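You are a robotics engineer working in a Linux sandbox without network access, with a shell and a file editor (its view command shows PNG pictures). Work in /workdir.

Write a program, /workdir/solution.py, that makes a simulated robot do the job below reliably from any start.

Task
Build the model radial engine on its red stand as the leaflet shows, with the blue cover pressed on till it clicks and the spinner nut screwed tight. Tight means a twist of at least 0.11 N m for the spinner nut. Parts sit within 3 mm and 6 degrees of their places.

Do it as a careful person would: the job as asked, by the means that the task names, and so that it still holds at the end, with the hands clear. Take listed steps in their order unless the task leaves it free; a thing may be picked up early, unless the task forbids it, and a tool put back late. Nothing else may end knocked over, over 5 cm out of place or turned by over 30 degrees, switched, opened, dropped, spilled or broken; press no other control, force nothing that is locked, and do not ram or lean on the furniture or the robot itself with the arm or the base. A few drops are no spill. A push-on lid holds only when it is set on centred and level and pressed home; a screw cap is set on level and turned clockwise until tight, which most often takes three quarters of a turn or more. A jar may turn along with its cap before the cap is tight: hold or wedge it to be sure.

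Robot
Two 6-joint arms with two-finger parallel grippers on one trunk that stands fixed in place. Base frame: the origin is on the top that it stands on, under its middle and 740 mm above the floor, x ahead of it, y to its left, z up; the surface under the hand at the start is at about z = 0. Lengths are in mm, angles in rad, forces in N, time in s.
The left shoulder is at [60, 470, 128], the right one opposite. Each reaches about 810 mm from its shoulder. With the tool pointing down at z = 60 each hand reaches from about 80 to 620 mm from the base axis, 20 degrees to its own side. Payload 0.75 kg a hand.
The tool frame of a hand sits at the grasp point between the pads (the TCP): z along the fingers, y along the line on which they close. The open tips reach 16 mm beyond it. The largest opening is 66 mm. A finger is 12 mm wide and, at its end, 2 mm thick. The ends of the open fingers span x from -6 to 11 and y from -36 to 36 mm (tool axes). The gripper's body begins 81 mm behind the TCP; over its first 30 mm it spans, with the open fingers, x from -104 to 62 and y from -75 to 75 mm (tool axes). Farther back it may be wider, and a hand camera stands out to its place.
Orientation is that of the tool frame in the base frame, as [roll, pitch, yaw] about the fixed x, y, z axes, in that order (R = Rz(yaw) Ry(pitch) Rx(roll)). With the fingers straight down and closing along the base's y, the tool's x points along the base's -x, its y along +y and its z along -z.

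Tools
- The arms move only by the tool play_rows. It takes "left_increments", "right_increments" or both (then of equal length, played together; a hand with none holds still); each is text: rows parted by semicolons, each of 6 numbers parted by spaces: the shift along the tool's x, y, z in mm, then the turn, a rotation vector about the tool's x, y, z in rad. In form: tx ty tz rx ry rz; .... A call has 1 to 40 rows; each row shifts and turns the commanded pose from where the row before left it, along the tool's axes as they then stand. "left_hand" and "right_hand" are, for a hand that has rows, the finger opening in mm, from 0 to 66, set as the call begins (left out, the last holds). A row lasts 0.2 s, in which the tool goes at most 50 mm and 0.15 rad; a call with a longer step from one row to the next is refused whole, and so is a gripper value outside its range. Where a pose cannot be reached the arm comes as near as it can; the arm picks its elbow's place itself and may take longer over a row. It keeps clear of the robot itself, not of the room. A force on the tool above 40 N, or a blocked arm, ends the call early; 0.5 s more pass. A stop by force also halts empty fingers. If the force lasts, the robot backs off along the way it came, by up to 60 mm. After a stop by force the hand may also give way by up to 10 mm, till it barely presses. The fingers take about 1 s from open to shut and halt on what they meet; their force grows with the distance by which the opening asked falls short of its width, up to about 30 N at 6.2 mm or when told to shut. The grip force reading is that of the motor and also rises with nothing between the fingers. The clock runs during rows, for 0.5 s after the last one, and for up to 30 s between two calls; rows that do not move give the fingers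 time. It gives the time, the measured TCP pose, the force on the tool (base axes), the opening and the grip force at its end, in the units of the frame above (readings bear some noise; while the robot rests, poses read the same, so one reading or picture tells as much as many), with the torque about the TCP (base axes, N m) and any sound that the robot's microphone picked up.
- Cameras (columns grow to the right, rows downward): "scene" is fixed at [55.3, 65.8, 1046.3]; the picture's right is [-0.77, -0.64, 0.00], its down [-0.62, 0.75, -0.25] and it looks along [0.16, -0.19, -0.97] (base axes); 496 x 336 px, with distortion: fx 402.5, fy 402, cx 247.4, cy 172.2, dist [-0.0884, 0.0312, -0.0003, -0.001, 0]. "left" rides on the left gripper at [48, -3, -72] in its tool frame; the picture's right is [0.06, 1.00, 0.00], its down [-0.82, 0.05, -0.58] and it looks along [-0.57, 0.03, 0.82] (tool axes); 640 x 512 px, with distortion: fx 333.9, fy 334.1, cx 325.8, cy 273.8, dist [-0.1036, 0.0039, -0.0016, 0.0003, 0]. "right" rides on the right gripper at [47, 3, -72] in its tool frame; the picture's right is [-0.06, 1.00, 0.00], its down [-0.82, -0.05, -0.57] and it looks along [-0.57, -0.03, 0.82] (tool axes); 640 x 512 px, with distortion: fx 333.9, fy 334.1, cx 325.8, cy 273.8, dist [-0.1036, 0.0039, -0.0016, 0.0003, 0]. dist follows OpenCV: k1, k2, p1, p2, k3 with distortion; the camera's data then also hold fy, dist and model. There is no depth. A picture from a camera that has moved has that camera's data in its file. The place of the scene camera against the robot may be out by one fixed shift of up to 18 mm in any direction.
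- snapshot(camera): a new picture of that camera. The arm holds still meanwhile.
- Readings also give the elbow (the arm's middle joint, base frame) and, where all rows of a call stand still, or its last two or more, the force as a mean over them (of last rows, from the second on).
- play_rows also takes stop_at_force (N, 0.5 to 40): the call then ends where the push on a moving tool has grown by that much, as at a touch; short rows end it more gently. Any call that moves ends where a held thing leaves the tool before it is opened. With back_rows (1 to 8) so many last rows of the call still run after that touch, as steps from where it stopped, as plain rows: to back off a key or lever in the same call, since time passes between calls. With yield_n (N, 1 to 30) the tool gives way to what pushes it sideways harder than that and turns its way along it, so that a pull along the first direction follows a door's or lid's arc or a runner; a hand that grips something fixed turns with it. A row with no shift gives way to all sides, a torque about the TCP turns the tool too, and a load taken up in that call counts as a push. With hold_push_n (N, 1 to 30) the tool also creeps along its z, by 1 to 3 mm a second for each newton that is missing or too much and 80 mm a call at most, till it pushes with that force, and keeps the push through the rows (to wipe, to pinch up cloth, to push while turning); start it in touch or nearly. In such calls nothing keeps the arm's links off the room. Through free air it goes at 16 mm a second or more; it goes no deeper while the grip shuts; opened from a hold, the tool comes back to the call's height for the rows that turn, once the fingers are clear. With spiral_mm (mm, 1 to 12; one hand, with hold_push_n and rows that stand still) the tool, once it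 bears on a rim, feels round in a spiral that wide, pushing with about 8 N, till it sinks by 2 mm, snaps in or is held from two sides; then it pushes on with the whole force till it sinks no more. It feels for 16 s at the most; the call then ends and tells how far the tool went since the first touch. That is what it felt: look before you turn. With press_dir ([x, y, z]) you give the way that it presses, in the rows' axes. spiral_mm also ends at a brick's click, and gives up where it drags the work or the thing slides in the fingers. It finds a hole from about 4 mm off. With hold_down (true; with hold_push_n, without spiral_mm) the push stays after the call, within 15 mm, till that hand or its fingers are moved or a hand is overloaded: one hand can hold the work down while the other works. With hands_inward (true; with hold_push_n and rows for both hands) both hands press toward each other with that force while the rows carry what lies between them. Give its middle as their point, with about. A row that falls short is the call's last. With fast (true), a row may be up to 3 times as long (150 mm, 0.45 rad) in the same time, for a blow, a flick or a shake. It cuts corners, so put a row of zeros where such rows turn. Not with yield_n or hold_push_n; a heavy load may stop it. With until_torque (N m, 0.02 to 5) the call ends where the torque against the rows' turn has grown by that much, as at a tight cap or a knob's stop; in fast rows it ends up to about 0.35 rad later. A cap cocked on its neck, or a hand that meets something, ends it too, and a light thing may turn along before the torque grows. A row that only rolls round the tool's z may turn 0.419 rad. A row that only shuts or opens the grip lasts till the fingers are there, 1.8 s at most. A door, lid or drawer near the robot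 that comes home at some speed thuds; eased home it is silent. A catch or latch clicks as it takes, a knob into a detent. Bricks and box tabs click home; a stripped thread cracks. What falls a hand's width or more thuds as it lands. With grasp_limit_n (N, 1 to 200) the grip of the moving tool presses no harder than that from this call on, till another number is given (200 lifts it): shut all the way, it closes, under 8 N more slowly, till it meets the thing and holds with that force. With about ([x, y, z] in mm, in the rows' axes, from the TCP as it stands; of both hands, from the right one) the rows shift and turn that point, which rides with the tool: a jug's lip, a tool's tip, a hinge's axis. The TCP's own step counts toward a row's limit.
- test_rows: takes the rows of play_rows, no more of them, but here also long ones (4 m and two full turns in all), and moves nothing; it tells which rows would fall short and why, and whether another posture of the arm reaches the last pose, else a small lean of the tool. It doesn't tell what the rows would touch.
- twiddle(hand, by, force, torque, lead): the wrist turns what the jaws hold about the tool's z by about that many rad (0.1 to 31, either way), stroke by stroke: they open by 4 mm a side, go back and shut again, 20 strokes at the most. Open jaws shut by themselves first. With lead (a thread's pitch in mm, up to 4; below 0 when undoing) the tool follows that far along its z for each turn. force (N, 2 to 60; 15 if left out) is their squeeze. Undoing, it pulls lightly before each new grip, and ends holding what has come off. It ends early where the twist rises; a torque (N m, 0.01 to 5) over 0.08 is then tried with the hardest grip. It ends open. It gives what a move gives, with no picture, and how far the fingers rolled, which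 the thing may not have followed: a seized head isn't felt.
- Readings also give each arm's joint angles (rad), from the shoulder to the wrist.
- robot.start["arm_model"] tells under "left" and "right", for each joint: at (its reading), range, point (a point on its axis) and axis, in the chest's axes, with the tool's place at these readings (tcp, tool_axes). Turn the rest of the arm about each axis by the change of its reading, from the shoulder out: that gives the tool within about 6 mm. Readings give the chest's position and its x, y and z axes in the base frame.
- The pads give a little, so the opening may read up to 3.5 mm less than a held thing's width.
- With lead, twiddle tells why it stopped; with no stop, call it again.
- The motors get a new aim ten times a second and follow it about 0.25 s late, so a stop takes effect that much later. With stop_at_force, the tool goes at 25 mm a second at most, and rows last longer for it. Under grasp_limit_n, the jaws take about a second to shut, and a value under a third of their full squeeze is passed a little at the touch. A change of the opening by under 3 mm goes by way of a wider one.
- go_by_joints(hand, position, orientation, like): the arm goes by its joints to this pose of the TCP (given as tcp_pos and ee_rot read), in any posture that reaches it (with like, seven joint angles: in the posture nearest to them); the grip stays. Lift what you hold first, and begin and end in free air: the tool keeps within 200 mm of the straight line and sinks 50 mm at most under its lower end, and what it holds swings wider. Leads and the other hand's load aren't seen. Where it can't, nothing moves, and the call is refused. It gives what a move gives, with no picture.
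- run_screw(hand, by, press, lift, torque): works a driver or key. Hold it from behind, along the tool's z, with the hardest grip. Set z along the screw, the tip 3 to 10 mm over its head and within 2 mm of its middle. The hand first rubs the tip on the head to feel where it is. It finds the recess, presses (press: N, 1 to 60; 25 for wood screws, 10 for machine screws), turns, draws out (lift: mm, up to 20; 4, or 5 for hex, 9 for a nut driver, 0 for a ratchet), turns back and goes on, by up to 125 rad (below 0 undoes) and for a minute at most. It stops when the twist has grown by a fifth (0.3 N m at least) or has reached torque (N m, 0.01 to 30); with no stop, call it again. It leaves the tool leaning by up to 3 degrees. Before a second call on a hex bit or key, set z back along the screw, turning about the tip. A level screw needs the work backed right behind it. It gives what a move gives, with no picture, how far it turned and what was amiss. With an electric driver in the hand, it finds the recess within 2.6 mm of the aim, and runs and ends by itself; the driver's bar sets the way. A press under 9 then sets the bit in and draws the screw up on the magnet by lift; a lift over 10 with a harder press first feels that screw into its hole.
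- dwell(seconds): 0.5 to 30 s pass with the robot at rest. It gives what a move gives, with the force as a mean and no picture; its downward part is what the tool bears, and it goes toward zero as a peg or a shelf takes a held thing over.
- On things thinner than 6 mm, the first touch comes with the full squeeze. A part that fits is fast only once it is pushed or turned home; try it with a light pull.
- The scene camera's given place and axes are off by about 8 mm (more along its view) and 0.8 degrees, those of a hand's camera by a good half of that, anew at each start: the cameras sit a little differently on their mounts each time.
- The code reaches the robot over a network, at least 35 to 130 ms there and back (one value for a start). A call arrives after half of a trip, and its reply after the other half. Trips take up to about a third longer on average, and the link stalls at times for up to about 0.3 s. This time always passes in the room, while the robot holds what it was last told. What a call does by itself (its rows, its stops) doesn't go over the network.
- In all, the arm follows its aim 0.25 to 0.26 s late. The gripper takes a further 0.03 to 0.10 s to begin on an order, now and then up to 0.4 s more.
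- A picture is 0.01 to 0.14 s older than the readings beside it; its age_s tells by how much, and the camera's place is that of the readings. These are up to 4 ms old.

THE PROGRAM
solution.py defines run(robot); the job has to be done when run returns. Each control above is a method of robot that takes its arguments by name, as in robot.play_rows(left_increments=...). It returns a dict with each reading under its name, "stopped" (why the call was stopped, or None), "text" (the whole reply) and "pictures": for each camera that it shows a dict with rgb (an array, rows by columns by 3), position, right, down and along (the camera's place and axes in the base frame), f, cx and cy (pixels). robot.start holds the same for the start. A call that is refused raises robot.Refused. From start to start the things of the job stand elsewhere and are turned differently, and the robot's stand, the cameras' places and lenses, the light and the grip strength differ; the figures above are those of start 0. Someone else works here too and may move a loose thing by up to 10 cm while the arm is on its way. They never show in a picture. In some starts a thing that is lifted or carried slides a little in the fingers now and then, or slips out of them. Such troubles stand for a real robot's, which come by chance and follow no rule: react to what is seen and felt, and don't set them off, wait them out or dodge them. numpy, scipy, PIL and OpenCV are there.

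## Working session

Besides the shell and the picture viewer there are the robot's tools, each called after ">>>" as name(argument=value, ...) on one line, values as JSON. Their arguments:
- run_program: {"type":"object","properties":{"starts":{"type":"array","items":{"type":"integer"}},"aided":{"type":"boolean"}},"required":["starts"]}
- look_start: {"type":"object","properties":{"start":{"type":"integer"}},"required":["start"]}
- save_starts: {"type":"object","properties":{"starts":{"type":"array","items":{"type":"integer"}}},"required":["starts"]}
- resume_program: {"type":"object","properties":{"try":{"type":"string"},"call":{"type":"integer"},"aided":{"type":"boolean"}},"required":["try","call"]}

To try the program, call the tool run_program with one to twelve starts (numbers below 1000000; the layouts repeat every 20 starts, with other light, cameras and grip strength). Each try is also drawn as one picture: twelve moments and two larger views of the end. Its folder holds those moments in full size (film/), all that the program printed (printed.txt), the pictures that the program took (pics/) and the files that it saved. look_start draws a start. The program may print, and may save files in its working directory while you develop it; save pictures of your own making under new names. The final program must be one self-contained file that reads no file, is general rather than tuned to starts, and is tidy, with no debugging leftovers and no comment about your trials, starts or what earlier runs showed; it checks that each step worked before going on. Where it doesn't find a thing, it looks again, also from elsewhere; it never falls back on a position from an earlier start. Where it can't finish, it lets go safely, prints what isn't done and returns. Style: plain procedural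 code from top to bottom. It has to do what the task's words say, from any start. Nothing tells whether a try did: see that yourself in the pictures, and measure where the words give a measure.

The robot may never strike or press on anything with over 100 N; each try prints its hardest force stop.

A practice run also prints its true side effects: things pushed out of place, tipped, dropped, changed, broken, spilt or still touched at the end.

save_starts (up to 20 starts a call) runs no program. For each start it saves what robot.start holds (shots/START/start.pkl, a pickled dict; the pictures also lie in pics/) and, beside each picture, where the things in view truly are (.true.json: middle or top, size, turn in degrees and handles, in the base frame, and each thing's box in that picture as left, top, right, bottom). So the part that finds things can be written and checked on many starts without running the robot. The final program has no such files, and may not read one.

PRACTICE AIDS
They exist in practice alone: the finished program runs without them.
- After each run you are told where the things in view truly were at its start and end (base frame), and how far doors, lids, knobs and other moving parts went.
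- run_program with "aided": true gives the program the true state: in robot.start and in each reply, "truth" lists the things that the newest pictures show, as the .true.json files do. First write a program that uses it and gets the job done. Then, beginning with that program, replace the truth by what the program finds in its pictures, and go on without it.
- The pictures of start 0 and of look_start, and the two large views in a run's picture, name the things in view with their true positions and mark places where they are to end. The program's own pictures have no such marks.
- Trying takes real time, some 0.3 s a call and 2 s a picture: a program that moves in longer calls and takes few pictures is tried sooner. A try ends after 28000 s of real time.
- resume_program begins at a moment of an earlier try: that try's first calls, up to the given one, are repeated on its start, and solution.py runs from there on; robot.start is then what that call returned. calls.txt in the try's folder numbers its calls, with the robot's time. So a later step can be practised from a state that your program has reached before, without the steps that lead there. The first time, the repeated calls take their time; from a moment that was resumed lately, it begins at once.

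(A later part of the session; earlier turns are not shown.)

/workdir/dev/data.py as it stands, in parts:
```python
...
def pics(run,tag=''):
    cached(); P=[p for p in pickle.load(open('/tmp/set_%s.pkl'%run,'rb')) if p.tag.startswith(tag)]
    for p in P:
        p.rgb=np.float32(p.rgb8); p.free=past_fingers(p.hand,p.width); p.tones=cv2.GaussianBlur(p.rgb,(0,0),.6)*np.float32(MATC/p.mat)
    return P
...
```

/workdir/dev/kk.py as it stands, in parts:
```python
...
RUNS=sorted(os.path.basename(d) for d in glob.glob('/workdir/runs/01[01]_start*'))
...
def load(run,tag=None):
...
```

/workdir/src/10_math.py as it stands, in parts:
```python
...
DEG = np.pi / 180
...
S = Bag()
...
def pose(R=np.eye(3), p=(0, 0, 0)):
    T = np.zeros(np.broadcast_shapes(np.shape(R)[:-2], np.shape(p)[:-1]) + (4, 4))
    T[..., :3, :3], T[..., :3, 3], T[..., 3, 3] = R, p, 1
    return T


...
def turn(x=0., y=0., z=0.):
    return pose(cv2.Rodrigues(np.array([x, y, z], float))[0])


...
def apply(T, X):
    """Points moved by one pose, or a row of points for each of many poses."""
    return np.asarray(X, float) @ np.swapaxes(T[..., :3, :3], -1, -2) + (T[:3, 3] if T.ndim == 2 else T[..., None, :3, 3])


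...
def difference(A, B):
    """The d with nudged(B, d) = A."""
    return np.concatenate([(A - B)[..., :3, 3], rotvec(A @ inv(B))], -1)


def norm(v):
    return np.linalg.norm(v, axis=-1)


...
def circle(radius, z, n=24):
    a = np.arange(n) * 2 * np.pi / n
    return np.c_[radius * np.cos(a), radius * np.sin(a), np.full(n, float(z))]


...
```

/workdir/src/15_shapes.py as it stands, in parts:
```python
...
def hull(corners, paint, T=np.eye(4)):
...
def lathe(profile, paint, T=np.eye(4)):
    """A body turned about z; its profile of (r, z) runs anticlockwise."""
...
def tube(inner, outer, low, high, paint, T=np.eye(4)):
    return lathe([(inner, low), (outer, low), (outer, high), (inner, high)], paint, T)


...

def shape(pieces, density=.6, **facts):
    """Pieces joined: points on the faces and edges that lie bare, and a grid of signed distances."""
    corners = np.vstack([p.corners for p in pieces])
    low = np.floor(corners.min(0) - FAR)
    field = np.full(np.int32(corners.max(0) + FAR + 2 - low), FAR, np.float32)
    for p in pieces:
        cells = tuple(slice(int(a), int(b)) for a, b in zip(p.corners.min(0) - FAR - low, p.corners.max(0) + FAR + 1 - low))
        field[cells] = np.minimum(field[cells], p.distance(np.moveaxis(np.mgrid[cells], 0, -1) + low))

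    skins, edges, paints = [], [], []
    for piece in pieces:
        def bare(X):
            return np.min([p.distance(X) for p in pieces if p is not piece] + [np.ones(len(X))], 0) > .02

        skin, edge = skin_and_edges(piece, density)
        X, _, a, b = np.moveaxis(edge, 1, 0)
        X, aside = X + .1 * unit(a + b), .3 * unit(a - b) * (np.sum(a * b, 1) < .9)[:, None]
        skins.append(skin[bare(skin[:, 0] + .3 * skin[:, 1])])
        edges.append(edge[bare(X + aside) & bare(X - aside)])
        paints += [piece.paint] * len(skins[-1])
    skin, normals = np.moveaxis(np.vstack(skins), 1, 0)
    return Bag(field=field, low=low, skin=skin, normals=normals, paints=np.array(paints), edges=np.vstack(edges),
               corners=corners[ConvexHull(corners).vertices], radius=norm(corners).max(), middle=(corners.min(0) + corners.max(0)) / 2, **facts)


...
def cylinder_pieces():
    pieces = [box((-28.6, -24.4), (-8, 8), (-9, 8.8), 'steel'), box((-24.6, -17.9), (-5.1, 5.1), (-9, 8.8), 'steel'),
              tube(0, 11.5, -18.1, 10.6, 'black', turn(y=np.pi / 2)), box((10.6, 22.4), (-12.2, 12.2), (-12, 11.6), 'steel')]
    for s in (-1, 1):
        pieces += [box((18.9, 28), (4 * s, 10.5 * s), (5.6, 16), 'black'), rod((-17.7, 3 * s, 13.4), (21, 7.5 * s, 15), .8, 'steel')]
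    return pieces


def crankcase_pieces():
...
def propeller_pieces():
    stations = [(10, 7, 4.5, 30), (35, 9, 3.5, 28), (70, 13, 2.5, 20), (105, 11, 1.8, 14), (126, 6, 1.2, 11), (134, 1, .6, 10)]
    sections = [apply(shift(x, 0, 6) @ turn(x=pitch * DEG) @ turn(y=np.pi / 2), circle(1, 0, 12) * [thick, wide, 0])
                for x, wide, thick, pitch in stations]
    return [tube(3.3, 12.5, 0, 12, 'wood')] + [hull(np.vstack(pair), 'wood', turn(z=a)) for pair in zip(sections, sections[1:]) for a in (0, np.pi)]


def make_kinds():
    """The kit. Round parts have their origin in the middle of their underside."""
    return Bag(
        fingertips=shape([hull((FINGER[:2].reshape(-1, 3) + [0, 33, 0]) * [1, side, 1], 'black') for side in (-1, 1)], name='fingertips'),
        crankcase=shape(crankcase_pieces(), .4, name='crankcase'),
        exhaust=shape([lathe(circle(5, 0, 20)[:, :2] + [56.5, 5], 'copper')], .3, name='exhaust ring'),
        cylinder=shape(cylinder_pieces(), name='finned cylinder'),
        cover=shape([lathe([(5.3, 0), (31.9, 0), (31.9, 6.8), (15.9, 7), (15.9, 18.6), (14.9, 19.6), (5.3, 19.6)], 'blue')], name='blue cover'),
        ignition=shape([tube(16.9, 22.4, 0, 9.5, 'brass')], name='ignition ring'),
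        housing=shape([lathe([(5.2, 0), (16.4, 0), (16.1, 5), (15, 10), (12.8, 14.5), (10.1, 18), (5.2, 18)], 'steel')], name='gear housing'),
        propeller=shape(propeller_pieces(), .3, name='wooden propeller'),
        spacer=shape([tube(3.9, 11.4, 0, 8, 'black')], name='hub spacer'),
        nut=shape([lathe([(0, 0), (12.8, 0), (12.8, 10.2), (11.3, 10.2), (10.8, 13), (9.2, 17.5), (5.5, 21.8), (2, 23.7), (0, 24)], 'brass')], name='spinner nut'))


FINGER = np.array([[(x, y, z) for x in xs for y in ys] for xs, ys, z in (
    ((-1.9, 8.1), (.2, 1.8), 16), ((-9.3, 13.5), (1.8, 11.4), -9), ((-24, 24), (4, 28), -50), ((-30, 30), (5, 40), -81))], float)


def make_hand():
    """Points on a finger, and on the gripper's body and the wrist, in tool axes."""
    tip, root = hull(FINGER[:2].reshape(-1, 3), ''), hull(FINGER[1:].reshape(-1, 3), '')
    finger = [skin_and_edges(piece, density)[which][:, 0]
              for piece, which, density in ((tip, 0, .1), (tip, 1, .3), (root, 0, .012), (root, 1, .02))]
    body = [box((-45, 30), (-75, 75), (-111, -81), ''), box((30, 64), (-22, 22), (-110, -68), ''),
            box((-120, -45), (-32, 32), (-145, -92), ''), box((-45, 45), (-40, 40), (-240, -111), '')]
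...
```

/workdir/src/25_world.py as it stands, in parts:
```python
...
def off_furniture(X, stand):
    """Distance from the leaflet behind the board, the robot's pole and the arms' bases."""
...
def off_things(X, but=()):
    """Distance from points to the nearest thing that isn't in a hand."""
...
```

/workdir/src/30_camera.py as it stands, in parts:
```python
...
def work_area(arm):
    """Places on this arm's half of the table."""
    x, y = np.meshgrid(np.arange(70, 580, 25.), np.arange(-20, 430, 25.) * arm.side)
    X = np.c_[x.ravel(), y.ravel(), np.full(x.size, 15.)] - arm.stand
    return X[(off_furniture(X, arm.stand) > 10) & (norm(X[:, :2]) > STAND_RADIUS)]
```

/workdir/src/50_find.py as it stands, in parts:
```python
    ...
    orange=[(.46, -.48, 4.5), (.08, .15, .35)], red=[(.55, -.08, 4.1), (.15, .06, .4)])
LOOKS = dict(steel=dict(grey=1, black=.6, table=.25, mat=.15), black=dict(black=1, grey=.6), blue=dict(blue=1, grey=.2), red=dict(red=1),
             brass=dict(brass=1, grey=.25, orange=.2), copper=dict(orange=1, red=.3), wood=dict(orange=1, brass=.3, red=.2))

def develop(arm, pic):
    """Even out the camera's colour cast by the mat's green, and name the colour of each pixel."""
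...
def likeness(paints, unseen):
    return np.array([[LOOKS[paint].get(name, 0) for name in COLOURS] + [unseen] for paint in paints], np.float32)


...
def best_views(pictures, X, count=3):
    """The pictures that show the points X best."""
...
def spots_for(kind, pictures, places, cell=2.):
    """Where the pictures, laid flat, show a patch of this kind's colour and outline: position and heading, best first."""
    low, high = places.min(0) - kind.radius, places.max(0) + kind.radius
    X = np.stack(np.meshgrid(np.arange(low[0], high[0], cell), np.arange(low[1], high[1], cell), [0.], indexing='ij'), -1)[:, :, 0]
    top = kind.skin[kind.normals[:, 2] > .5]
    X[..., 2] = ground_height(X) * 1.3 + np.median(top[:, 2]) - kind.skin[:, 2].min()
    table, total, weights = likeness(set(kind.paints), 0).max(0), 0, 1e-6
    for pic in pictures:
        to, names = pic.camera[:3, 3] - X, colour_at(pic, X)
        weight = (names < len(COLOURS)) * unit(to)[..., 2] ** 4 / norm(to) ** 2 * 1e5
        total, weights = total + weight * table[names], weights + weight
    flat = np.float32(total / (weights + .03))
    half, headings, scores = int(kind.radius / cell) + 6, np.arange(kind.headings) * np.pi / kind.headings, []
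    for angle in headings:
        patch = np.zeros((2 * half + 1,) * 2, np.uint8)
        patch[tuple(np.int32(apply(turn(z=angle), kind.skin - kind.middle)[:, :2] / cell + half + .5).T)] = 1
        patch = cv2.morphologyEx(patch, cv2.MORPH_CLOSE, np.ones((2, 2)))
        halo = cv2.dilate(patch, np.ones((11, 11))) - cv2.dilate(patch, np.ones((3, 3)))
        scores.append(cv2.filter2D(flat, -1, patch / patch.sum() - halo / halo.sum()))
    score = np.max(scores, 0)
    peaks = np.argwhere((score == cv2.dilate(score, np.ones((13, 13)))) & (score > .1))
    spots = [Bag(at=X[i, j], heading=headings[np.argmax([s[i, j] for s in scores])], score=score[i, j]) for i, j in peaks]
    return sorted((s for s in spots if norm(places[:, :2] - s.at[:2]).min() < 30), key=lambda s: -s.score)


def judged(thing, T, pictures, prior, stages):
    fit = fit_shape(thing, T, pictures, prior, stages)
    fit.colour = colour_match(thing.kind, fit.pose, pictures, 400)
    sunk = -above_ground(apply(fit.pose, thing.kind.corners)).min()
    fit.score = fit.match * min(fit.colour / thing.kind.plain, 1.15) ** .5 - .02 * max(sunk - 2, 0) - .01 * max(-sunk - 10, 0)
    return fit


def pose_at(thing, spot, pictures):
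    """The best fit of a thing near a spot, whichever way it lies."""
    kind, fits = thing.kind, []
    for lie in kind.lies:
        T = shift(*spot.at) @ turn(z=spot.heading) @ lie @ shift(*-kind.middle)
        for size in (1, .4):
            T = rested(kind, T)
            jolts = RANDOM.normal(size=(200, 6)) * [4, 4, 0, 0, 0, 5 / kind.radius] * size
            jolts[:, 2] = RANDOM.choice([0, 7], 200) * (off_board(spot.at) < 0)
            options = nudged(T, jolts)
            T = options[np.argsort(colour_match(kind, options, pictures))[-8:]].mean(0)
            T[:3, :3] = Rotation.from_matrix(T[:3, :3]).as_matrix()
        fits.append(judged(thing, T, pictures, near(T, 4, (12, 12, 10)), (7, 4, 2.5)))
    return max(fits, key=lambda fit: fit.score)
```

View /workdir/v/a.png

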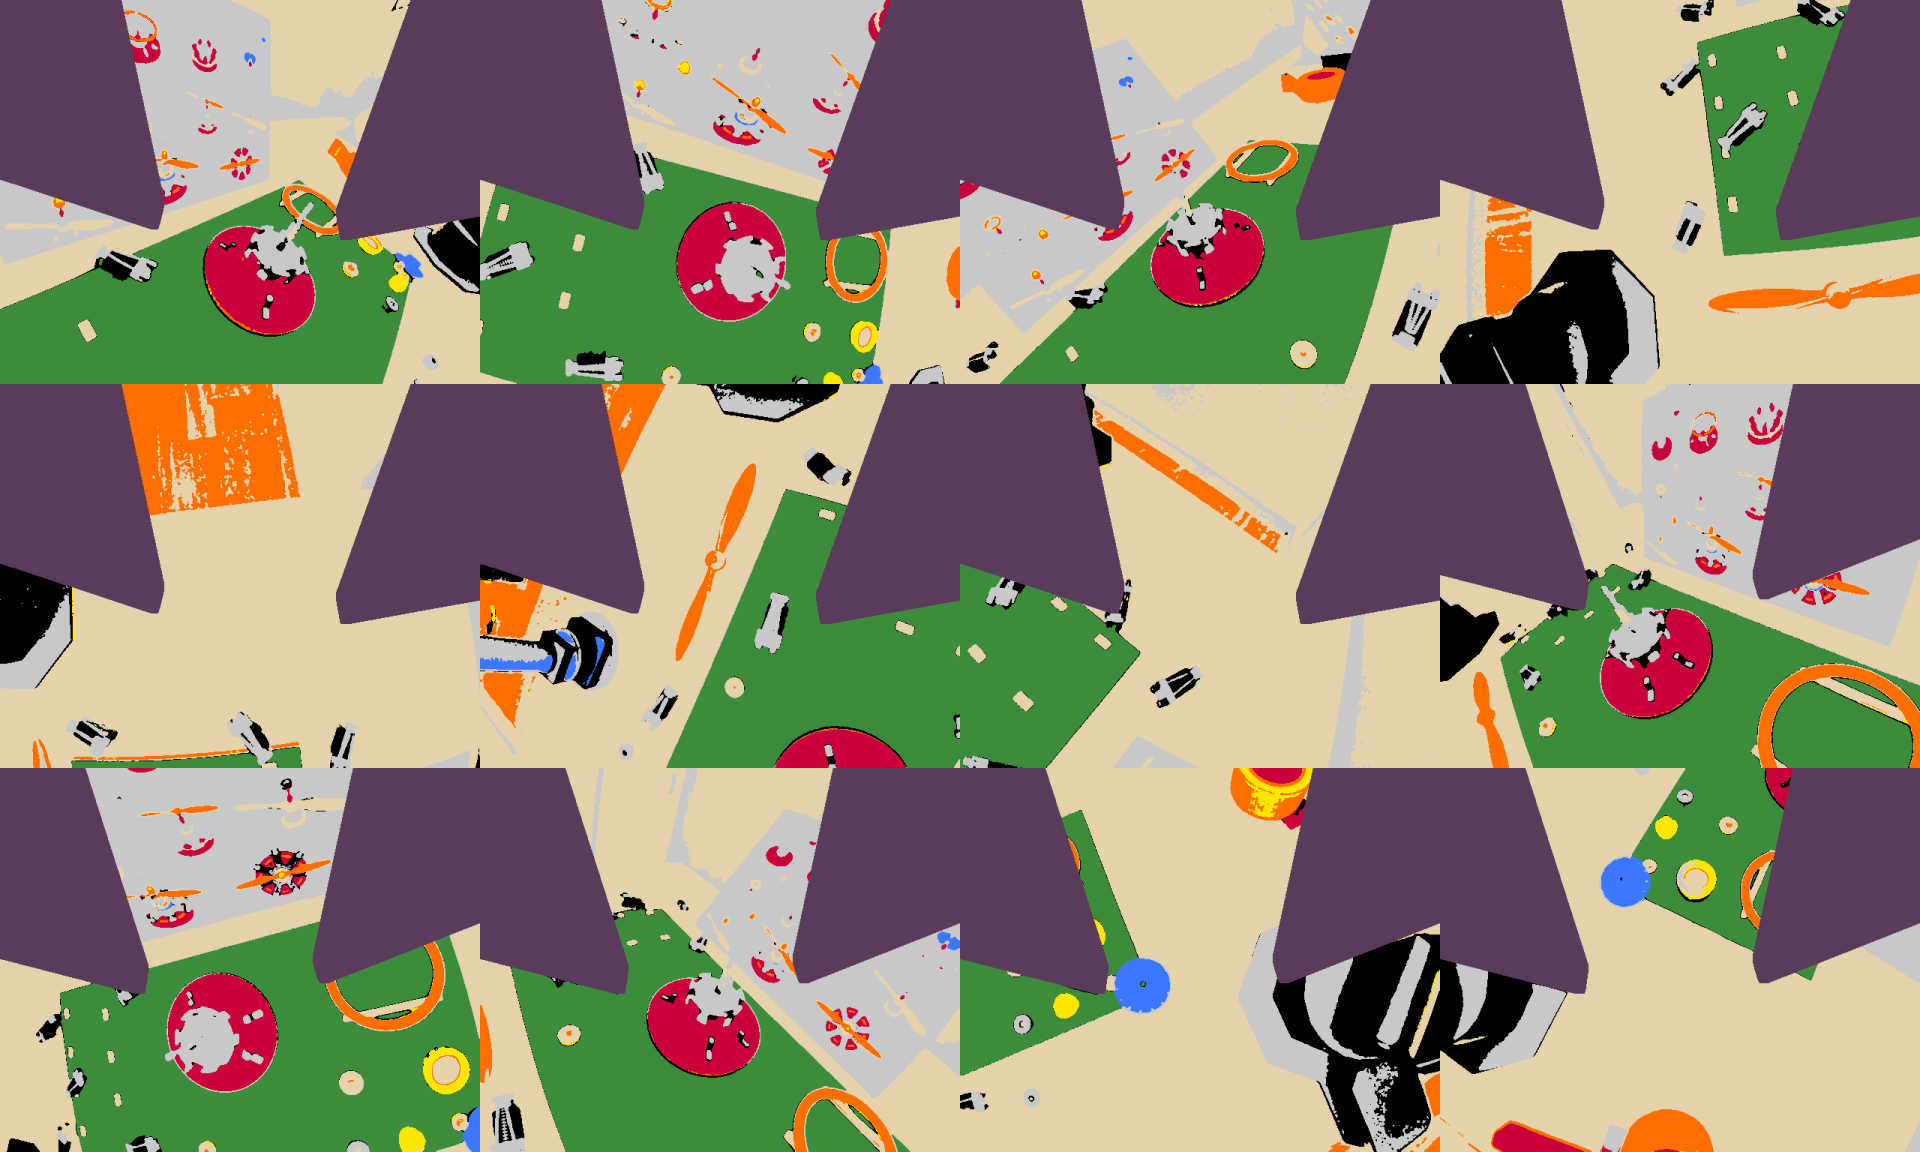

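```bash
cd /workdir; python3 - <<'E'
s=open('src/15_shapes.py').read()
s=s.replace("def shape(pieces, density=.6, **facts):","def shape(pieces, density=.6, **facts):")
a=s.index('def make_kinds'); b=s.index('FINGER = ')
s=s[:a]+'''def make_kinds():
    """The kit. Round parts have their origin in the middle of their underside."""
    level, flipped = [np.eye(4)], [turn(x=np.pi)]
    on_side = [turn(z=a * DEG) @ turn(y=np.pi / 2) for a in range(0, 360, 30)]
    rolls = [[turn(z=a) @ turn(x=roll * DEG) for a in (0, np.pi)] for roll in (0, 90, -90, 180)]
    cover = [(5.3, 0), (31.9, 0), (31.9, 6.8), (15.9, 7), (15.9, 18.6), (14.9, 19.6), (5.3, 19.6)]
    housing = [(5.2, 0), (16.4, 0), (16.1, 5), (15, 10), (12.8, 14.5), (10.1, 18), (5.2, 18)]
    nut = [(0, 0), (12.8, 0), (12.8, 10.2), (11.3, 10.2), (10.8, 13), (9.2, 17.5), (5.5, 21.8), (2, 23.7), (0, 24)]
    kinds = Bag(
        fingertips=shape([hull((FINGER[:2].reshape(-1, 3) + [0, 33, 0]) * [1, side, 1], 'black') for side in (-1, 1)], name='fingertips'),
        crankcase=shape(crankcase_pieces(), .4, name='crankcase'),
        exhaust=shape([lathe(circle(5, 0, 20)[:, :2] + [56.5, 5], 'copper')], .3, name='exhaust ring', lies=level, odd_lies=[]),
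        cylinder=shape(cylinder_pieces(), name='finned cylinder', headings=12, lies=sum(rolls[:3], []),
                       odd_lies=rolls[3] + [turn(z=a * DEG) @ turn(y=-np.pi / 2) for a in range(0, 360, 30)]),
        cover=shape([lathe(cover, 'blue')], name='blue cover', lies=level, odd_lies=flipped),
        ignition=shape([tube(16.9, 22.4, 0, 9.5, 'brass')], name='ignition ring', lies=level, odd_lies=[]),
        housing=shape([lathe(housing, 'steel')], name='gear housing', lies=level, odd_lies=flipped + on_side),
        propeller=shape(propeller_pieces(), .3, name='wooden propeller', headings=45, lies=level, odd_lies=[]),
        spacer=shape([tube(3.9, 11.4, 0, 8, 'black')], name='hub spacer', lies=level, odd_lies=on_side[:6]),
        nut=shape([lathe(nut, 'brass')], name='spinner nut', lies=level, odd_lies=on_side))
    kinds.housing.paints[np.abs(kinds.housing.normals[:, 2]) < .9] = 'shiny'
    return kinds


'''+s[b:]
s=s.replace("def shape(pieces, density=.6, **facts):","def shape(pieces, density=.6, headings=1, **facts):").replace("/ 2, **facts)","/ 2,\n               headings=headings, **facts)")
open('src/15_shapes.py','w').write(s)
s=open('src/50_find.py').read()
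s=s.replace("LOOKS = dict(steel=dict(grey=1, black=.6, table=.25, mat=.15), black=dict(black=1, grey=.6), blue=dict(blue=1, grey=.2), red=dict(red=1),\n","LOOKS = dict(steel=dict(grey=1, black=.6, table=.1, mat=.1), shiny=dict(grey=1, black=.8, table=.8, mat=.8), black=dict(black=1, grey=.75),\n             blue=dict(blue=1, grey=.2), red=dict(red=1),\n")
s=s.replace("    top = kind.skin[kind.normals[:, 2] > .5]\n","    plain = kind.paints != 'shiny'\n    top = kind.skin[plain & (kind.normals[:, 2] > .5)]\n")
s=s.replace("likeness(set(kind.paints), 0)","likeness(set(kind.paints[plain]), 0)")
s=s.replace("patch[tuple(np.int32(apply(turn(z=angle), kind.skin - kind.middle)","patch[tuple(np.int32(apply(turn(z=angle), kind.skin[plain & (kind.normals[:, 2] > -.5)] - kind.middle)")
s=s.replace("fit.match * min(fit.colour / thing.kind.plain, 1.15) ** .5","fit.match * fit.colour ** .5")
s=s.replace("def pose_at(thing, spot, pictures):","def pose_at(thing, spot, pictures, lies):").replace("for lie in kind.lies:","for lie in lies:")
open('src/50_find.py','w').write(s)
E
cat > dev/testfind.py <<'E'
from data import *
import time
D=pickle.load(open('/workdir/dev/poses.pkl','rb'))
for run in RUNS[int(sys.argv[1])::2]:
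    if run.endswith('25'): continue
    P=pics(run,'survey'); t0=time.time()
    for p in P: develop(Bag(greens=[p.mat]),p)
    places=np.vstack([work_area(Bag(side=s,stand=P[0].stand)) for s in (1,-1)])
    S.things=[S.engine]; print(run)
    for name in ('exhaust','propeller','cover','ignition','cylinder','nut','housing','spacer'):
        k=getattr(S.kinds,name); tr=[T for n,T,m,c,tl in D[run] if n==k.name]; s=''
        for sp in [sp for sp in spots_for(k,P,places) if off_furniture(sp.at,P[0].stand)>3 and off_things(sp.at[None])[0]>2 and norm(sp.at[:2])>60][:11 if name=='cylinder' else 3]:
            th=Bag(kind=k,held=False,pose=None); ps=best_views(P,sp.at+k.skin[::50]-k.middle)
            if not ps: s+=' none'; continue
            f=pose_at(th,sp,ps,k.lies); d=[difference(f.pose,T) for T in tr]; d=min(d,key=lambda d:norm(d[:3]))
            ok=norm(d[:3])<15
            if name=='propeller' and norm(d[3:])>2: d=difference(f.pose@turn(z=np.pi),tr[0])
            s+=' %s%.2f/%.2f/%.2f'%('' if ok else 'X',sp.score,f.match,f.colour)+('(%.0f,%.0f)'%(norm(d[:3]),norm(d[3:5+(k.headings>1)])/DEG) if ok else '')
            if ok: th.pose=f.pose; S.things.append(th)
        print('  ',name[:4],s)
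    print('   t',round(time.time()-t0))
E
(./py testfind.py 0 > /tmp/o0 &  ./py testfind.py 1 > /tmp/o1; wait); cat /tmp/o0 /tmp/o1
```

```text
010_start20
   exha  0.84/0.54/0.84(2,2) X0.12/0.11/0.25 X0.12/0.09/0.21
   prop  0.75/0.63/0.94(0,1) X0.17/0.18/0.20 X0.16/0.17/0.19
   cove  0.94/0.64/0.97(0,1)
   igni  0.55/0.69/0.48(0,0) X0.16/0.23/0.28 X0.16/0.27/0.37
   cyli  0.71/0.72/0.83(0,1) 0.70/0.62/0.75(0,1) 0.69/0.66/0.76(0,1) 0.66/0.67/0.78(0,1) 0.65/0.60/0.74(1,3) 0.65/0.64/0.80(0,0) 0.64/0.66/0.81(0,1) X0.44/0.32/0.76 X0.31/0.21/0.25 X0.23/0.24/0.23 X0.15/0.28/0.17
   nut  0.68/0.70/0.96(2,10) X0.25/0.27/0.32 X0.20/0.30/0.35
   hous  0.70/0.61/0.87(0,20) X0.44/0.31/0.85 X0.16/0.24/0.67
   spac  0.65/0.68/0.65(4,14)
   t 7
011_start21
   exha  0.84/0.63/0.95(1,1) X0.12/0.18/0.17 X0.11/0.17/0.23
   prop  0.69/0.66/0.79(2,1) X0.29/0.23/0.35 X0.28/0.18/0.36
   cove  0.93/0.62/0.96(0,0)
   igni  0.61/0.65/0.66(0,2) X0.17/0.22/0.25 X0.16/0.20/0.29
   cyli  0.73/0.64/0.74(0,1) 0.70/0.69/0.82(0,1) 0.69/0.65/0.80(0,0) 0.68/0.70/0.84(2,2) 0.65/0.67/0.73(0,0) 0.63/0.64/0.70(1,1) 0.57/0.67/0.75(0,1) X0.34/0.25/0.76 X0.28/0.18/0.26 X0.26/0.21/0.78 X0.23/0.20/0.27
   nut  0.72/0.68/0.96(1,4) X0.19/0.26/0.27 X0.19/0.27/0.29
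   hous  0.84/0.71/0.88(1,1) X0.53/0.23/0.87 X0.32/0.17/0.96
   spac  0.62/0.64/0.63(0,1) X0.33/0.19/0.68 X0.12/0.63/0.13
   t 8
011_start24
   exha  0.85/0.47/0.86(2,2) X0.13/0.14/0.25 X0.12/0.12/0.24
   prop  0.67/0.67/0.95(1,1) X0.24/0.29/0.42 X0.17/0.19/0.21
   cove  0.94/0.63/0.98(0,0)
   igni  0.83/0.66/0.83(0,1) X0.18/0.25/0.29 X0.16/0.23/0.27
   cyli  0.69/0.61/0.76(0,1) 0.68/0.67/0.86(0,1) 0.68/0.61/0.79(0,1) 0.66/0.63/0.82(0,0) 0.64/0.63/0.72(1,0) 0.62/0.63/0.71(1,1) 0.59/0.64/0.77(0,0) X0.33/0.23/0.76 X0.33/0.23/0.74 X0.22/0.15/0.25 X0.22/0.22/0.24
   nut  0.69/0.70/0.94(1,6) X0.34/0.30/0.50 X0.26/0.33/0.45
   hous  0.81/0.73/0.85(1,2) X0.43/0.32/0.84 X0.11/0.16/0.89
   spac  0.63/0.66/0.65(1,1) X0.15/0.13/0.73
   t 6
011_start29
   exha  0.85/0.65/0.92(0,1) X0.12/0.13/0.24 X0.12/0.14/0.16
   prop  0.73/0.60/0.83(2,2) X0.18/0.11/0.28 X0.17/0.10/0.41
   cove  0.87/0.65/0.90(1,0)
   igni  0.94/0.65/0.96(1,1) X0.15/0.21/0.26 X0.15/0.21/0.25
   cyli  0.69/0.56/0.74(0,1) 0.66/0.56/0.73(0,2) 0.65/0.59/0.78(2,1) 0.65/0.59/0.80(0,1) 0.64/0.56/0.74(1,1) 0.64/0.54/0.78(0,1) 0.62/0.54/0.70(0,1) X0.34/0.25/0.74 X0.33/0.14/0.78 X0.32/0.28/0.73 X0.30/0.13/0.84
   nut  0.68/0.68/0.86(1,4) X0.28/0.25/0.36 X0.27/0.21/0.39
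   hous  0.84/0.68/0.87(0,3) X0.65/0.28/0.88 X0.28/0.13/0.77
   spac  0.63/0.62/0.68(1,1) X0.29/0.17/0.37 X0.18/0.11/0.32
   t 6
011_start33
   exha  0.86/0.62/0.93(1,1) X0.14/0.24/0.25 X0.14/0.18/0.28
   prop  0.78/0.62/0.86(0,1) X0.33/0.21/0.29 X0.17/0.15/0.23
   cove  0.92/0.62/0.97(0,4)
   igni  0.95/0.68/0.94(0,0) X0.16/0.23/0.30 X0.16/0.25/0.29
   cyli  0.68/0.67/0.82(0,1) 0.67/0.67/0.82(0,0) 0.65/0.67/0.75(0,0) 0.64/0.61/0.68(0,1) 0.63/0.65/0.77(0,1) 0.63/0.60/0.73(0,1) 0.58/0.60/0.73(1,1) X0.36/0.24/0.37 X0.32/0.28/0.81 X0.24/0.20/0.30
   nut  0.80/0.71/0.98(1,5) X0.35/0.28/0.52 X0.27/0.24/0.36
   hous  X0.64/0.29/0.86 0.59/0.71/0.91(0,1) X0.37/0.18/0.96
   spac  X0.64/0.39/0.66 0.62/0.65/0.69(0,1) X0.35/0.25/0.72
   t 6
011_start36
   exha  0.84/0.59/0.89(1,2) X0.14/0.16/0.28 X0.12/0.20/0.25
   prop  0.70/0.63/0.78(1,2) X0.36/0.26/0.52 X0.32/0.30/0.40
   cove  0.93/0.60/0.93(0,0)
   igni  0.95/0.68/0.97(1,1) X0.17/0.24/0.20 X0.16/0.19/0.29
   cyli  0.71/0.62/0.78(0,1) 0.70/0.59/0.75(0,2) 0.68/0.66/0.75(0,1) 0.68/0.65/0.78(1,0) 0.67/0.66/0.75(0,1) 0.63/0.67/0.79(0,0) 0.62/0.66/0.80(0,1) X0.35/0.27/0.77 X0.31/0.25/0.71 X0.28/0.28/0.76 X0.26/0.20/0.26
   nut  0.71/0.72/0.88(1,2) X0.30/0.25/0.40 X0.29/0.24/0.44
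   hous  0.85/0.72/0.88(0,1) X0.70/0.26/0.88 X0.15/0.18/0.89
   spac  0.65/0.68/0.70(1,4) X0.13/0.32/0.11
   t 7
010_start23
   exha  0.84/0.69/0.95(2,0) X0.13/0.18/0.22 X0.11/0.10/0.13
   prop  0.67/0.65/0.91(3,1) X0.22/0.33/0.36 X0.16/0.11/0.17
   cove  0.93/0.61/0.96(0,1) X0.11/0.15/0.19
   igni  0.87/0.67/0.90(0,3) X0.19/0.26/0.30 X0.18/0.19/0.25
   cyli  0.68/0.68/0.81(0,1) 0.67/0.67/0.79(0,1) 0.67/0.68/0.81(1,1) 0.65/0.65/0.77(0,0) 0.65/0.67/0.81(0,0) 0.65/0.63/0.77(1,1) 0.65/0.66/0.75(0,0) X0.39/0.20/0.82 X0.36/0.29/0.78 X0.33/0.21/0.81 X0.26/0.17/0.24
   nut  0.71/0.63/0.92(0,3) X0.26/0.31/0.49 X0.25/0.29/0.38
   hous  0.81/0.70/0.88(1,2) X0.47/0.28/0.86 X0.36/0.15/1.00
   spac  0.66/0.65/0.63(1,2) X0.42/0.00/0.34 X0.37/0.20/0.75
   t 8
011_start22
   exha  0.84/0.63/0.93(1,1) X0.13/0.13/0.22 X0.13/0.15/0.21
   prop  0.70/0.62/0.75(0,0) X0.36/0.26/0.44 X0.33/0.33/0.43
   cove  0.84/0.63/0.92(1,18)
   igni  0.82/0.63/0.89(1,1) X0.17/0.23/0.27 X0.16/0.19/0.26
   cyli  0.72/0.64/0.78(1,2) 0.70/0.62/0.76(0,1) 0.68/0.62/0.79(1,1) 0.68/0.62/0.71(0,1) 0.67/0.64/0.77(1,1) 0.65/0.64/0.76(1,0) 0.64/0.66/0.80(1,1) X0.36/0.24/0.75 X0.35/0.21/0.72 X0.34/0.31/0.76 X0.24/0.14/0.20
   nut  0.77/0.69/0.97(0,3) X0.28/0.23/0.40 X0.25/0.24/0.37
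   hous  0.82/0.74/0.88(1,1) X0.56/0.26/0.88 X0.38/0.14/1.00
   spac  0.63/0.67/0.67(1,1) X0.49/0.50/0.85 X0.43/0.71/0.34
   t 7
011_start32
   exha  0.85/0.52/0.88(2,1) X0.13/0.15/0.18 X0.13/0.15/0.21
   prop  0.85/0.61/0.95(1,0) X0.35/0.19/0.44 X0.19/0.23/0.27
   cove  0.85/0.60/0.90(0,0)
   igni  0.91/0.60/0.90(0,1) X0.16/0.18/0.25 X0.16/0.22/0.30
   cyli  0.70/0.60/0.82(0,1) 0.69/0.65/0.82(0,0) 0.68/0.61/0.82(1,0) 0.66/0.64/0.81(0,1) 0.64/0.62/0.80(0,1) 0.63/0.49/0.80(1,1) 0.62/0.60/0.82(0,1) X0.36/0.28/0.76 X0.33/0.29/0.76 X0.32/0.18/0.28 X0.23/0.14/0.28
   nut  0.73/0.56/0.92(3,17) X0.38/0.38/0.44 X0.24/0.28/0.39
   hous  0.83/0.67/0.89(1,3) X0.68/0.22/0.88 X0.13/0.18/0.70
   spac  0.65/0.63/0.70(1,5)
   t 6
011_start35
   exha  0.83/0.59/0.89(1,1) X0.13/0.13/0.26 X0.13/0.17/0.20
   prop  0.71/0.62/0.80(1,1) X0.31/0.28/0.39 X0.16/0.12/0.20
   cove  0.92/0.61/0.94(0,0)
   igni  0.94/0.68/0.94(0,0) X0.17/0.17/0.24 X0.16/0.19/0.25
   cyli  0.66/0.65/0.84(1,0) 0.65/0.59/0.82(3,11) 0.65/0.62/0.74(1,1) 0.64/0.60/0.78(2,1) 0.64/0.61/0.79(0,0) X0.63/0.56/0.77 0.63/0.59/0.77(1,1) X0.39/0.27/0.81 X0.36/0.25/0.78 X0.35/0.22/0.77 X0.25/0.16/0.25
   nut  0.70/0.69/0.90(0,4) X0.28/0.24/0.37 X0.27/0.23/0.41
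   hous  0.86/0.71/0.89(0,1) X0.59/0.24/0.88 X0.53/0.32/0.84
   spac  0.62/0.67/0.63(1,1) X0.50/0.35/0.88 X0.38/0.00/0.35
   t 6
011_start38
   exha  0.86/0.58/0.86(1,2) X0.13/0.11/0.25 X0.13/0.10/0.29
   prop  0.77/0.62/0.81(1,0) X0.34/0.19/0.46 X0.31/0.28/0.30
   cove  0.86/0.56/0.94(0,11)
   igni  0.76/0.63/0.78(2,1) X0.16/0.20/0.29 X0.16/0.21/0.33
   cyli  0.71/0.57/0.75(0,0) 0.69/0.64/0.84(1,1) 0.67/0.65/0.78(0,1) 0.67/0.57/0.79(0,1) 0.66/0.64/0.82(0,0) 0.66/0.60/0.77(0,1) 0.65/0.61/0.80(1,1) X0.33/0.25/0.72 X0.26/0.17/0.25 X0.25/0.20/0.23
   nut  0.76/0.61/0.97(3,9) X0.27/0.24/0.43 X0.25/0.27/0.44
   hous  0.86/0.71/0.89(1,1) X0.66/0.25/0.88 X0.13/0.03/0.60
   spac  0.62/0.58/0.66(1,1) X0.12/0.33/0.11 X0.11/0.39/0.12
   t 5
```

```bash
cd /workdir; cat dev/xc.py | head -60; tail -45 runs/009_start16/printed.txt | cut -c1-200; tail -3 runs/009_start16/calls.txt | cut -c1-300
```

```text
def view(arm, target, dist, yaw, down):
    R = upright(yaw, down - 55.2 * DEG)
    along = (R @ arm.mount)[:3, 2]
    return pose(R[:3, :3], np.array(target, float) - along * dist - (R @ arm.mount)[:3, 3])
def goto(arm, T, grip=None, up=0, step=36):
    q = joints_for(arm, T)
    if not in_range(q): dbg('not in range', q); return False
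    m = (arm.q + q) / 2 - [0, up, 0, 0, 0, 0]
    follow(arm, between(arm, arm.q, m, step) + between(arm, m, q, step), grip, rest=2); return True
def over(arm, T, grip=None, z=185):
    now = tool_at(arm)
    if now[2, 3] < z - 5: glide(arm, shift(z=z - now[2, 3]) @ now, 20)
    goto(arm, shift(z=max(0, z - T[2, 3])) @ T, grip, up=.03, step=28)
    if T[2, 3] < z - 3: glide(arm, T, 15, rest=2)
def calibrate(arm):
    s = arm.side
    goto(arm, shift(-70, 110 * s, 250) @ upright(-.4 * s, .2)); sight_stand(arm)
    for t, d, yaw, down in [((0, 20*s, 20), 290, -100, 50), ((0, 30*s, 20), 260, -140, 70), ((-20, 30*s, 20), 280, -50, 45), ((0, 30*s, 20), 260, 10, 55), ((0, 40*s, 20), 270, 60, 75)]:
        if goto(arm, view(arm, t, d, yaw * DEG * s, down * DEG)): sight_stand(arm)
def park(arm):
    now = tool_at(arm)
    if now[2, 3] < 180: glide(arm, shift(z=185 - now[2, 3]) @ now, 20)
    goto(arm, tool_at(arm, arm.home), up=.05)
def state(arm, name=None, T=None):
    r = _D.last
    dbg(getattr(S, 'tag', ''), 'tool', tool_at(arm)[:3, 3], '' if T is None else difference(tool_at(arm), T) * [1, 1, 1, 57, 57, 57], 'w', arm.width, 'sq', arm.squeeze, 'F', r.get(arm.name + '_force'), 'lag', (arm.q - arm.aim) * 1e3)
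def truth(name, near=None):
    t = true_things(name)
    if near is not None and t: t = [min(t, key=lambda a: norm(a[0] - near))]
    dbg('   TRUE', name, t)
    return t[0] if t else None
[65  658] q6 2.691 [ -0.41   0.83 147.59] w 0.0 Tz 0.0 lag6 -9.8 wood z113 y-112 hub  z123 y-104 spin z139 y-108 cran z73 y-111
[73  673] q6 -0.906 [  0.15  -0.3  142.09] w 0.0 Tz 0.03 lag6 -6.2 wood z113 y-112 hub  z123 y-103 spin z139 y-108 cran z73 y-111
[74  677] q6 0.893 [ -0.15  -0.21 142.57] w 0.0 Tz 0.01 lag6 -6.9 wood z113 y-112 hub  z123 y-103 spin z139 y-108 cran z73 y-111
[75  680] q6 2.688 [ -0.45  -0.12 142.73] w 0.0 Tz 0.05 lag6 -11.7 wood z113 y-112 hub  z123 y-103 spin z139 y-108 cran z73 y-111
[76  681] q6 2.688 [ -0.45  -0.12 142.73] w 0.0 Tz 0.02 lag6 -1.0 wood z113 y-112 hub  z123 y-103 spin z139 y-108 cran z73 y-111
[77  682] q6 2.704 [  0.12   0.7  141.83] w 0.0 Tz 0.04 lag6 4.7 wood z113 y-112 hub  z123 y-103 spin z139 y-108 cran z73 y-111
[78  684] q6 2.710 [ -0.07   0.4  141.87] w 0.0 Tz 0.04 lag6 0.6 wood z113 y-112 hub  z123 y-103 spin z139 y-108 cran z73 y-111
[79  685] q6 2.727 [ -0.45  -0.11 141.96] w 0.0 Tz 0.02 lag6 7.6 wood z113 y-112 hub  z123 y-103 spin z139 y-108 cran z73 y-111
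[80  686] q6 2.731 [ -0.07   0.6  142.24] w 0.0 Tz 0.04 lag6 1.3 wood z113 y-112 hub  z123 y-103 spin z139 y-108 cran z73 y-111
[81  687] q6 2.742 [ -0.27   0.3  142.26] w 0.0 Tz 0.02 lag6 2.5 wood z113 y-112 hub  z123 y-103 spin z139 y-108 cran z73 y-111
[82  688] q6 2.752 [ -0.46   0.08 142.44] w 0.0 Tz 0.04 lag6 2.3 wood z113 y-112 hub  z123 y-103 spin z139 y-108 cran z73 y-111
[83  689] q6 2.763 [  0.02   0.81 141.86] w 0.0 Tz 0.06 lag6 3.6 wood z113 y-112 hub  z123 y-103 spin z139 y-108 cran z73 y-111
[84  690] q6 2.773 [ -0.17   0.5  141.74] w 0.0 Tz 0.02 lag6 3.3 wood z113 y-112 hub  z123 y-103 spin z139 y-108 cran z73 y-111
[85  692] q6 2.784 [ -0.65  -0.02 141.94] w 0.0 Tz 0.03 lag6 4.3 wood z113 y-112 hub  z123 y-103 spin z139 y-108 cran z73 y-111
[86  693] q6 2.793 [ -0.37   0.39 142.03] w 0.0 Tz 0.05 lag6 4.0 wood z113 y-112 hub  z123 y-103 spin z139 y-108 cran z73 y-111
[87  694] q6 2.822 [ -0.17   0.4  141.95] w 0.0 Tz 0.05 lag6 2.2 wood z113 y-112 hub  z123 y-103 spin z139 y-108 cran z73 y-111
[88  695] q6 2.854 [ -0.37   0.29 141.94] w 0.0 Tz 0.02 lag6 5.1 wood z113 y-112 hub  z123 y-103 spin z139 y-108 cran z73 y-111
[89  696] q6 2.882 [ -0.65  -0.11 142.05] w 0.0 Tz 0.04 lag6 2.3 wood z113 y-112 hub  z123 y-103 spin z139 y-108 cran z73 y-111
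[90  698] q6 2.914 [ -0.74  -0.62 142.35] w 0.0 Tz 0.06 lag6 5.0 wood z113 y-112 hub  z123 y-103 spin z139 y-108 cran z73 y-111
[91  699] q6 2.942 [ -0.27   0.6  142.56] w 0.0 Tz 0.03 lag6 2.6 wood z113 y-112 hub  z123 y-103 spin z139 y-108 cran z73 y-111
[92  700] q6 2.970 [ -0.36   0.09 142.65] w 0.0 Tz 0.01 lag6 0.1 wood z113 y-112 hub  z123 y-103 spin z139 y-108 cran z73 y-111
[93  701] q6 3.004 [ -0.84  -0.43 143.35] w 0.0 Tz 0.05 lag6 4.2 wood z113 y-112 hub  z123 y-103 spin z139 y-108 cran z73 y-111
[94  702] q6 3.035 [ -0.65  -0.12 143.55] w 0.0 Tz 0.03 lag6 5.3 wood z113 y-112 hub  z123 y-103 spin z139 y-108 cran z73 y-111
[95  703] q6 3.058 [ -0.74  -0.32 144.27] w 0.0 Tz 0.04 lag6 -1.2 wood z113 y-112 hub  z123 y-103 spin z139 y-108 cran z73 y-111
[96  705] q6 3.061 [  0.12   0.91 144.47] w 0.0 Tz 0.06 lag6 -28.6 wood z113 y-112 hub  z123 y-103 spin z139 y-108 cran z73 y-111
[97  706] q6 3.061 [  1.5   -0.45 143.95] w 0.0 Tz 0.01 lag6 -58.4 wood z113 y-112 hub  z123 y-103 spin z139 y-108 cran z73 y-111
[98  707] q6 3.061 [  2.29  -0.85 144.05] w 0.0 Tz 0.0 lag6 -88.1 wood z113 y-112 hub  z123 y-103 spin z139 y-108 cran z73 y-111
[99  708] q6 3.032 [  2.8   -1.35 143.96] w 0.0 Tz -0.03 lag6 -87.1 wood z113 y-112 hub  z123 y-103 spin z139 y-108 cran z73 y-111
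[102  711] q6 3.031 [  2.48  -1.9  143.44] w 40.0 Tz -0.05 lag6 -89.5 wood z113 y-112 spin z139 y-108 cran z73 y-111
[113  730] unsettled [1.07 0.96 1.75] [ 0.88 -0.46 -0.32]
[115  734] [-0.46 -1.04  0.04] False [-1.07 -0.96 -1.75] 1.0 [-0.98 -0.86 -1.75] [-0.68 -0.77 -4.97]
[123  747] [-0.71  0.42 -1.43] 4 [0.21 0.26 0.45] 0.4 [0.3  0.36 0.75] [ 0.79  0.87 -4.26]
[128  755] [ 0.43  0.15 -0.69] 1 [-0.13 -0.25 -0.58] 0.2 [-0.05 -0.06 -0.4 ] [ 0.92  0.76 -6.24]
[137  767] unsettled [-0.14  0.71 -0.67] [ 0.88  0.37 -0.  ]
[139  770] [-1.41 -0.07 -0.16] False [ 0.14 -0.71  0.67] 0.9 [ 0.23 -0.31  1.17] [ 0.8   0.5  -4.15]
[148  782] unsettled [-0.34 -1.03 -0.7 ] [-0.01 -0.58  0.01]
[150  786] [ 1.39 -0.24  0.93] False [0.34 1.03 0.7 ] 0.6 [0.53 1.13 1.1 ] [ 0.82  1.21 -3.95]
[158  800] [-0.51  0.3   1.46] 4 [-0.13 -0.15 -0.71] 0.8 [ 0.16  0.15 -0.42] [ 0.55  0.97 -5.33]
[164  812] [ 1.4 -0.4 -1.8] 2 [ 0.27  0.16 -0.02] 0.4 [0.67 0.27 1.3 ] [ 1.05  0.78 -2.72]
[175  827] [1.96 1.59 0.32] 7 [ 0.26  0.15 -0.78] 1.0 [ 0.35  0.46 -0.57] [ 0.52  1.86 -3.78]
[184  842] unsettled [-0.62  0.03 -0.15] [-0.46 -0.3  -0.02]
[186  845] [ 0.35 -0.29 -1.03] False [ 0.62 -0.03  0.15] 0.5 [ 0.43 -0.75  1.12] [ 1.    0.26 -3.5 ]
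[194  860] [ 0.05 -0.91  0.21] 4 [-0.07 -0.3   0.41] 0.1 [-0.07  0.01  0.81] [ 0.41  0.41 -3.31]
[194  860] [[-2.5   2.08  0.38 -1.54 -0.58  3.51]
 [ 2.42  7.33  5.4  -0.33 -4.1  -0.51]]
564 856.9 s play_rows
565 858.9 s dwell
566 860.1 s play_rows
```

```bash
cd /workdir; head -24 runs/009_start16/printed.txt | cut -c1-170; grep -n "def push" -A14 dev/*.py src/*.py runs/007_start16/*.py 2>/dev/null | head -30; ls runs/007_start16 runs/009_start16
```

```text
[1  522] q6 2.694 [ -0.1    1.97 149.49] w 24.8 Tz 0.07 lag6 -5.6 wood z113 y-89 hub  z123 y-82 spin z145 y-180 cran z73 y-90
[8  536] q6 2.700 [ -0.62   0.5  148.52] w 25.1 Tz 0.12 lag6 -10.7 wood z113 y-89 hub  z123 y-82 spin z144 y-126 cran z73 y-90
[14  545] unsettled [2.15 1.22 2.13] [ 0.07  0.36 -0.1 ]
[16  551] q6 2.699 [ -5.27  -4.21 148.57] w 25.1 Tz 0.08 lag6 -5.2 wood z114 y-98 hub  z124 y-91 spin z144 y-79 cran z73 y-98
[24  566] q6 2.705 [ -1.57   1.06 147.7 ] w 24.0 Tz 0.04 lag6 -6.9 wood z114 y-107 hub  z124 y-100 spin z144 y-28 cran z74 y-107
[30  578] q6 2.699 [ -0.09  -1.18 145.69] w 25.1 Tz 0.1 lag6 -5.1 wood z113 y-107 hub  z123 y-100 spin z142 y41 cran z73 y-107
[36  590] q6 2.696 [ -0.09  -1.48 144.21] w 25.1 Tz 0.06 lag6 -3.9 wood z113 y-107 hub  z123 y-100 spin z141 y101 cran z73 y-107
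[43  606] q6 -0.896 [ -0.22  -4.62 145.69] w 25.1 Tz 0.08 lag6 -6.0 wood z113 y-107 hub  z123 y-100 spin z141 y0 cran z73 y-107
[44  609] q6 0.906 [ -2.03  -3.01 145.87] w 24.8 Tz 0.09 lag6 -4.3 wood z113 y-107 hub  z123 y-100 spin z140 y-102 cran z73 y-107
[45  613] q6 2.698 [ -0.07  -2.19 146.16] w 24.8 Tz 0.09 lag6 -3.4 wood z113 y-108 hub  z123 y-100 spin z140 y156 cran z73 y-108
[51  622] unsettled [0.22 0.06 1.73] [-0.49  0.31 -0.09]
[53  629] q6 -0.903 [  0.88  -4.67 143.32] w 24.8 Tz 0.08 lag6 -8.5 wood z113 y-107 hub  z123 y-100 spin z140 y52 cran z73 y-107
[54  632] q6 0.898 [ -0.56  -2.47 143.53] w 24.8 Tz 0.1 lag6 -7.7 wood z113 y-106 hub  z123 y-98 spin z140 y-53 cran z73 y-106
[55  637] q6 2.684 [  1.2   -1.42 144.9 ] w 20.5 Tz 0.14 lag6 -16.7 wood z113 y-123 hub  z123 y-116 spin z139 y-120 cran z73 y-123
[63  652] q6 -0.904 [  0.08   1.35 146.3 ] w 0.0 Tz 0.03 lag6 -7.4 wood z113 y-112 hub  z123 y-104 spin z139 y-108 cran z73 y-111
[64  655] q6 0.898 [ -0.22   1.36 146.72] w 0.0 Tz 0.03 lag6 -5.6 wood z113 y-112 hub  z123 y-104 spin z139 y-108 cran z73 y-111
[65  658] q6 2.691 [ -0.41   0.83 147.59] w 0.0 Tz 0.0 lag6 -9.8 wood z113 y-112 hub  z123 y-104 spin z139 y-108 cran z73 y-111
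[73  673] q6 -0.906 [  0.15  -0.3  142.09] w 0.0 Tz 0.03 lag6 -6.2 wood z113 y-112 hub  z123 y-103 spin z139 y-108 cran z73 y-111
[74  677] q6 0.893 [ -0.15  -0.21 142.57] w 0.0 Tz 0.01 lag6 -6.9 wood z113 y-112 hub  z123 y-103 spin z139 y-108 cran z73 y-111
[75  680] q6 2.688 [ -0.45  -0.12 142.73] w 0.0 Tz 0.05 lag6 -11.7 wood z113 y-112 hub  z123 y-103 spin z139 y-108 cran z73 y-111
[76  681] q6 2.688 [ -0.45  -0.12 142.73] w 0.0 Tz 0.02 lag6 -1.0 wood z113 y-112 hub  z123 y-103 spin z139 y-108 cran z73 y-111
[77  682] q6 2.704 [  0.12   0.7  141.83] w 0.0 Tz 0.04 lag6 4.7 wood z113 y-112 hub  z123 y-103 spin z139 y-108 cran z73 y-111
[78  684] q6 2.710 [ -0.07   0.4  141.87] w 0.0 Tz 0.04 lag6 0.6 wood z113 y-112 hub  z123 y-103 spin z139 y-108 cran z73 y-111
[79  685] q6 2.727 [ -0.45  -0.11 141.96] w 0.0 Tz 0.02 lag6 7.6 wood z113 y-112 hub  z123 y-103 spin z139 y-108 cran z73 y-111
runs/007_start16/solution.py:587:def push(arm, T, force, point=(0, 0, 0), rest=2, n=3):
runs/007_start16/solution.py-588-    q = joints_for(arm, T)
runs/007_start16/solution.py-589-    F = np.array(force, float)
runs/007_start16/solution.py-590-    aim = q - lag_for(arm, q, 0) + jacobian(arm, q).T @ np.r_[F, np.cross(T[:3, :3] @ point, F)] / KP
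runs/007_start16/solution.py-591-    return play(arm, list(np.linspace(arm.aim, aim, n + 1)[1:]), rest=rest)
runs/007_start16/solution.py-592-
runs/007_start16/solution.py-593-def pick(arm, G, width, name):
runs/007_start16/solution.py-594-    S.tag = 'pick ' + name
runs/007_start16/solution.py-595-    over(arm, shift(z=32) @ G, width); look(arm); settle(arm, shift(z=32) @ G, .8, 3, 1 * DEG, tries=2)
runs/007_start16/solution.py-596-    glide(arm, G, 5, rest=2); state(arm, T=G)
runs/007_start16/solution.py-597-    set_grip(arm, 0, 5); state(arm, T=G); look(arm); truth(name, G[:3, 3])
runs/007_start16/solution.py-598-    H = tool_at(arm)
runs/007_start16/solution.py-599-    glide(arm, shift(z=30) @ G, 6, rest=2); look(arm); truth(name, G[:3, 3]); state(arm)
runs/007_start16/solution.py-600-    return H
runs/007_start16/solution.py-601-def put(arm, G, above, name, width, force=3, point=(0, 0, 0), drop=True):
runs/007_start16:
calls.txt
film
film.png
k
log.pkl
pics
printed.txt
solution.py

runs/009_start16:
calls.txt
film
film.png
k
log.pkl
pics
printed.txt
solution.py
```

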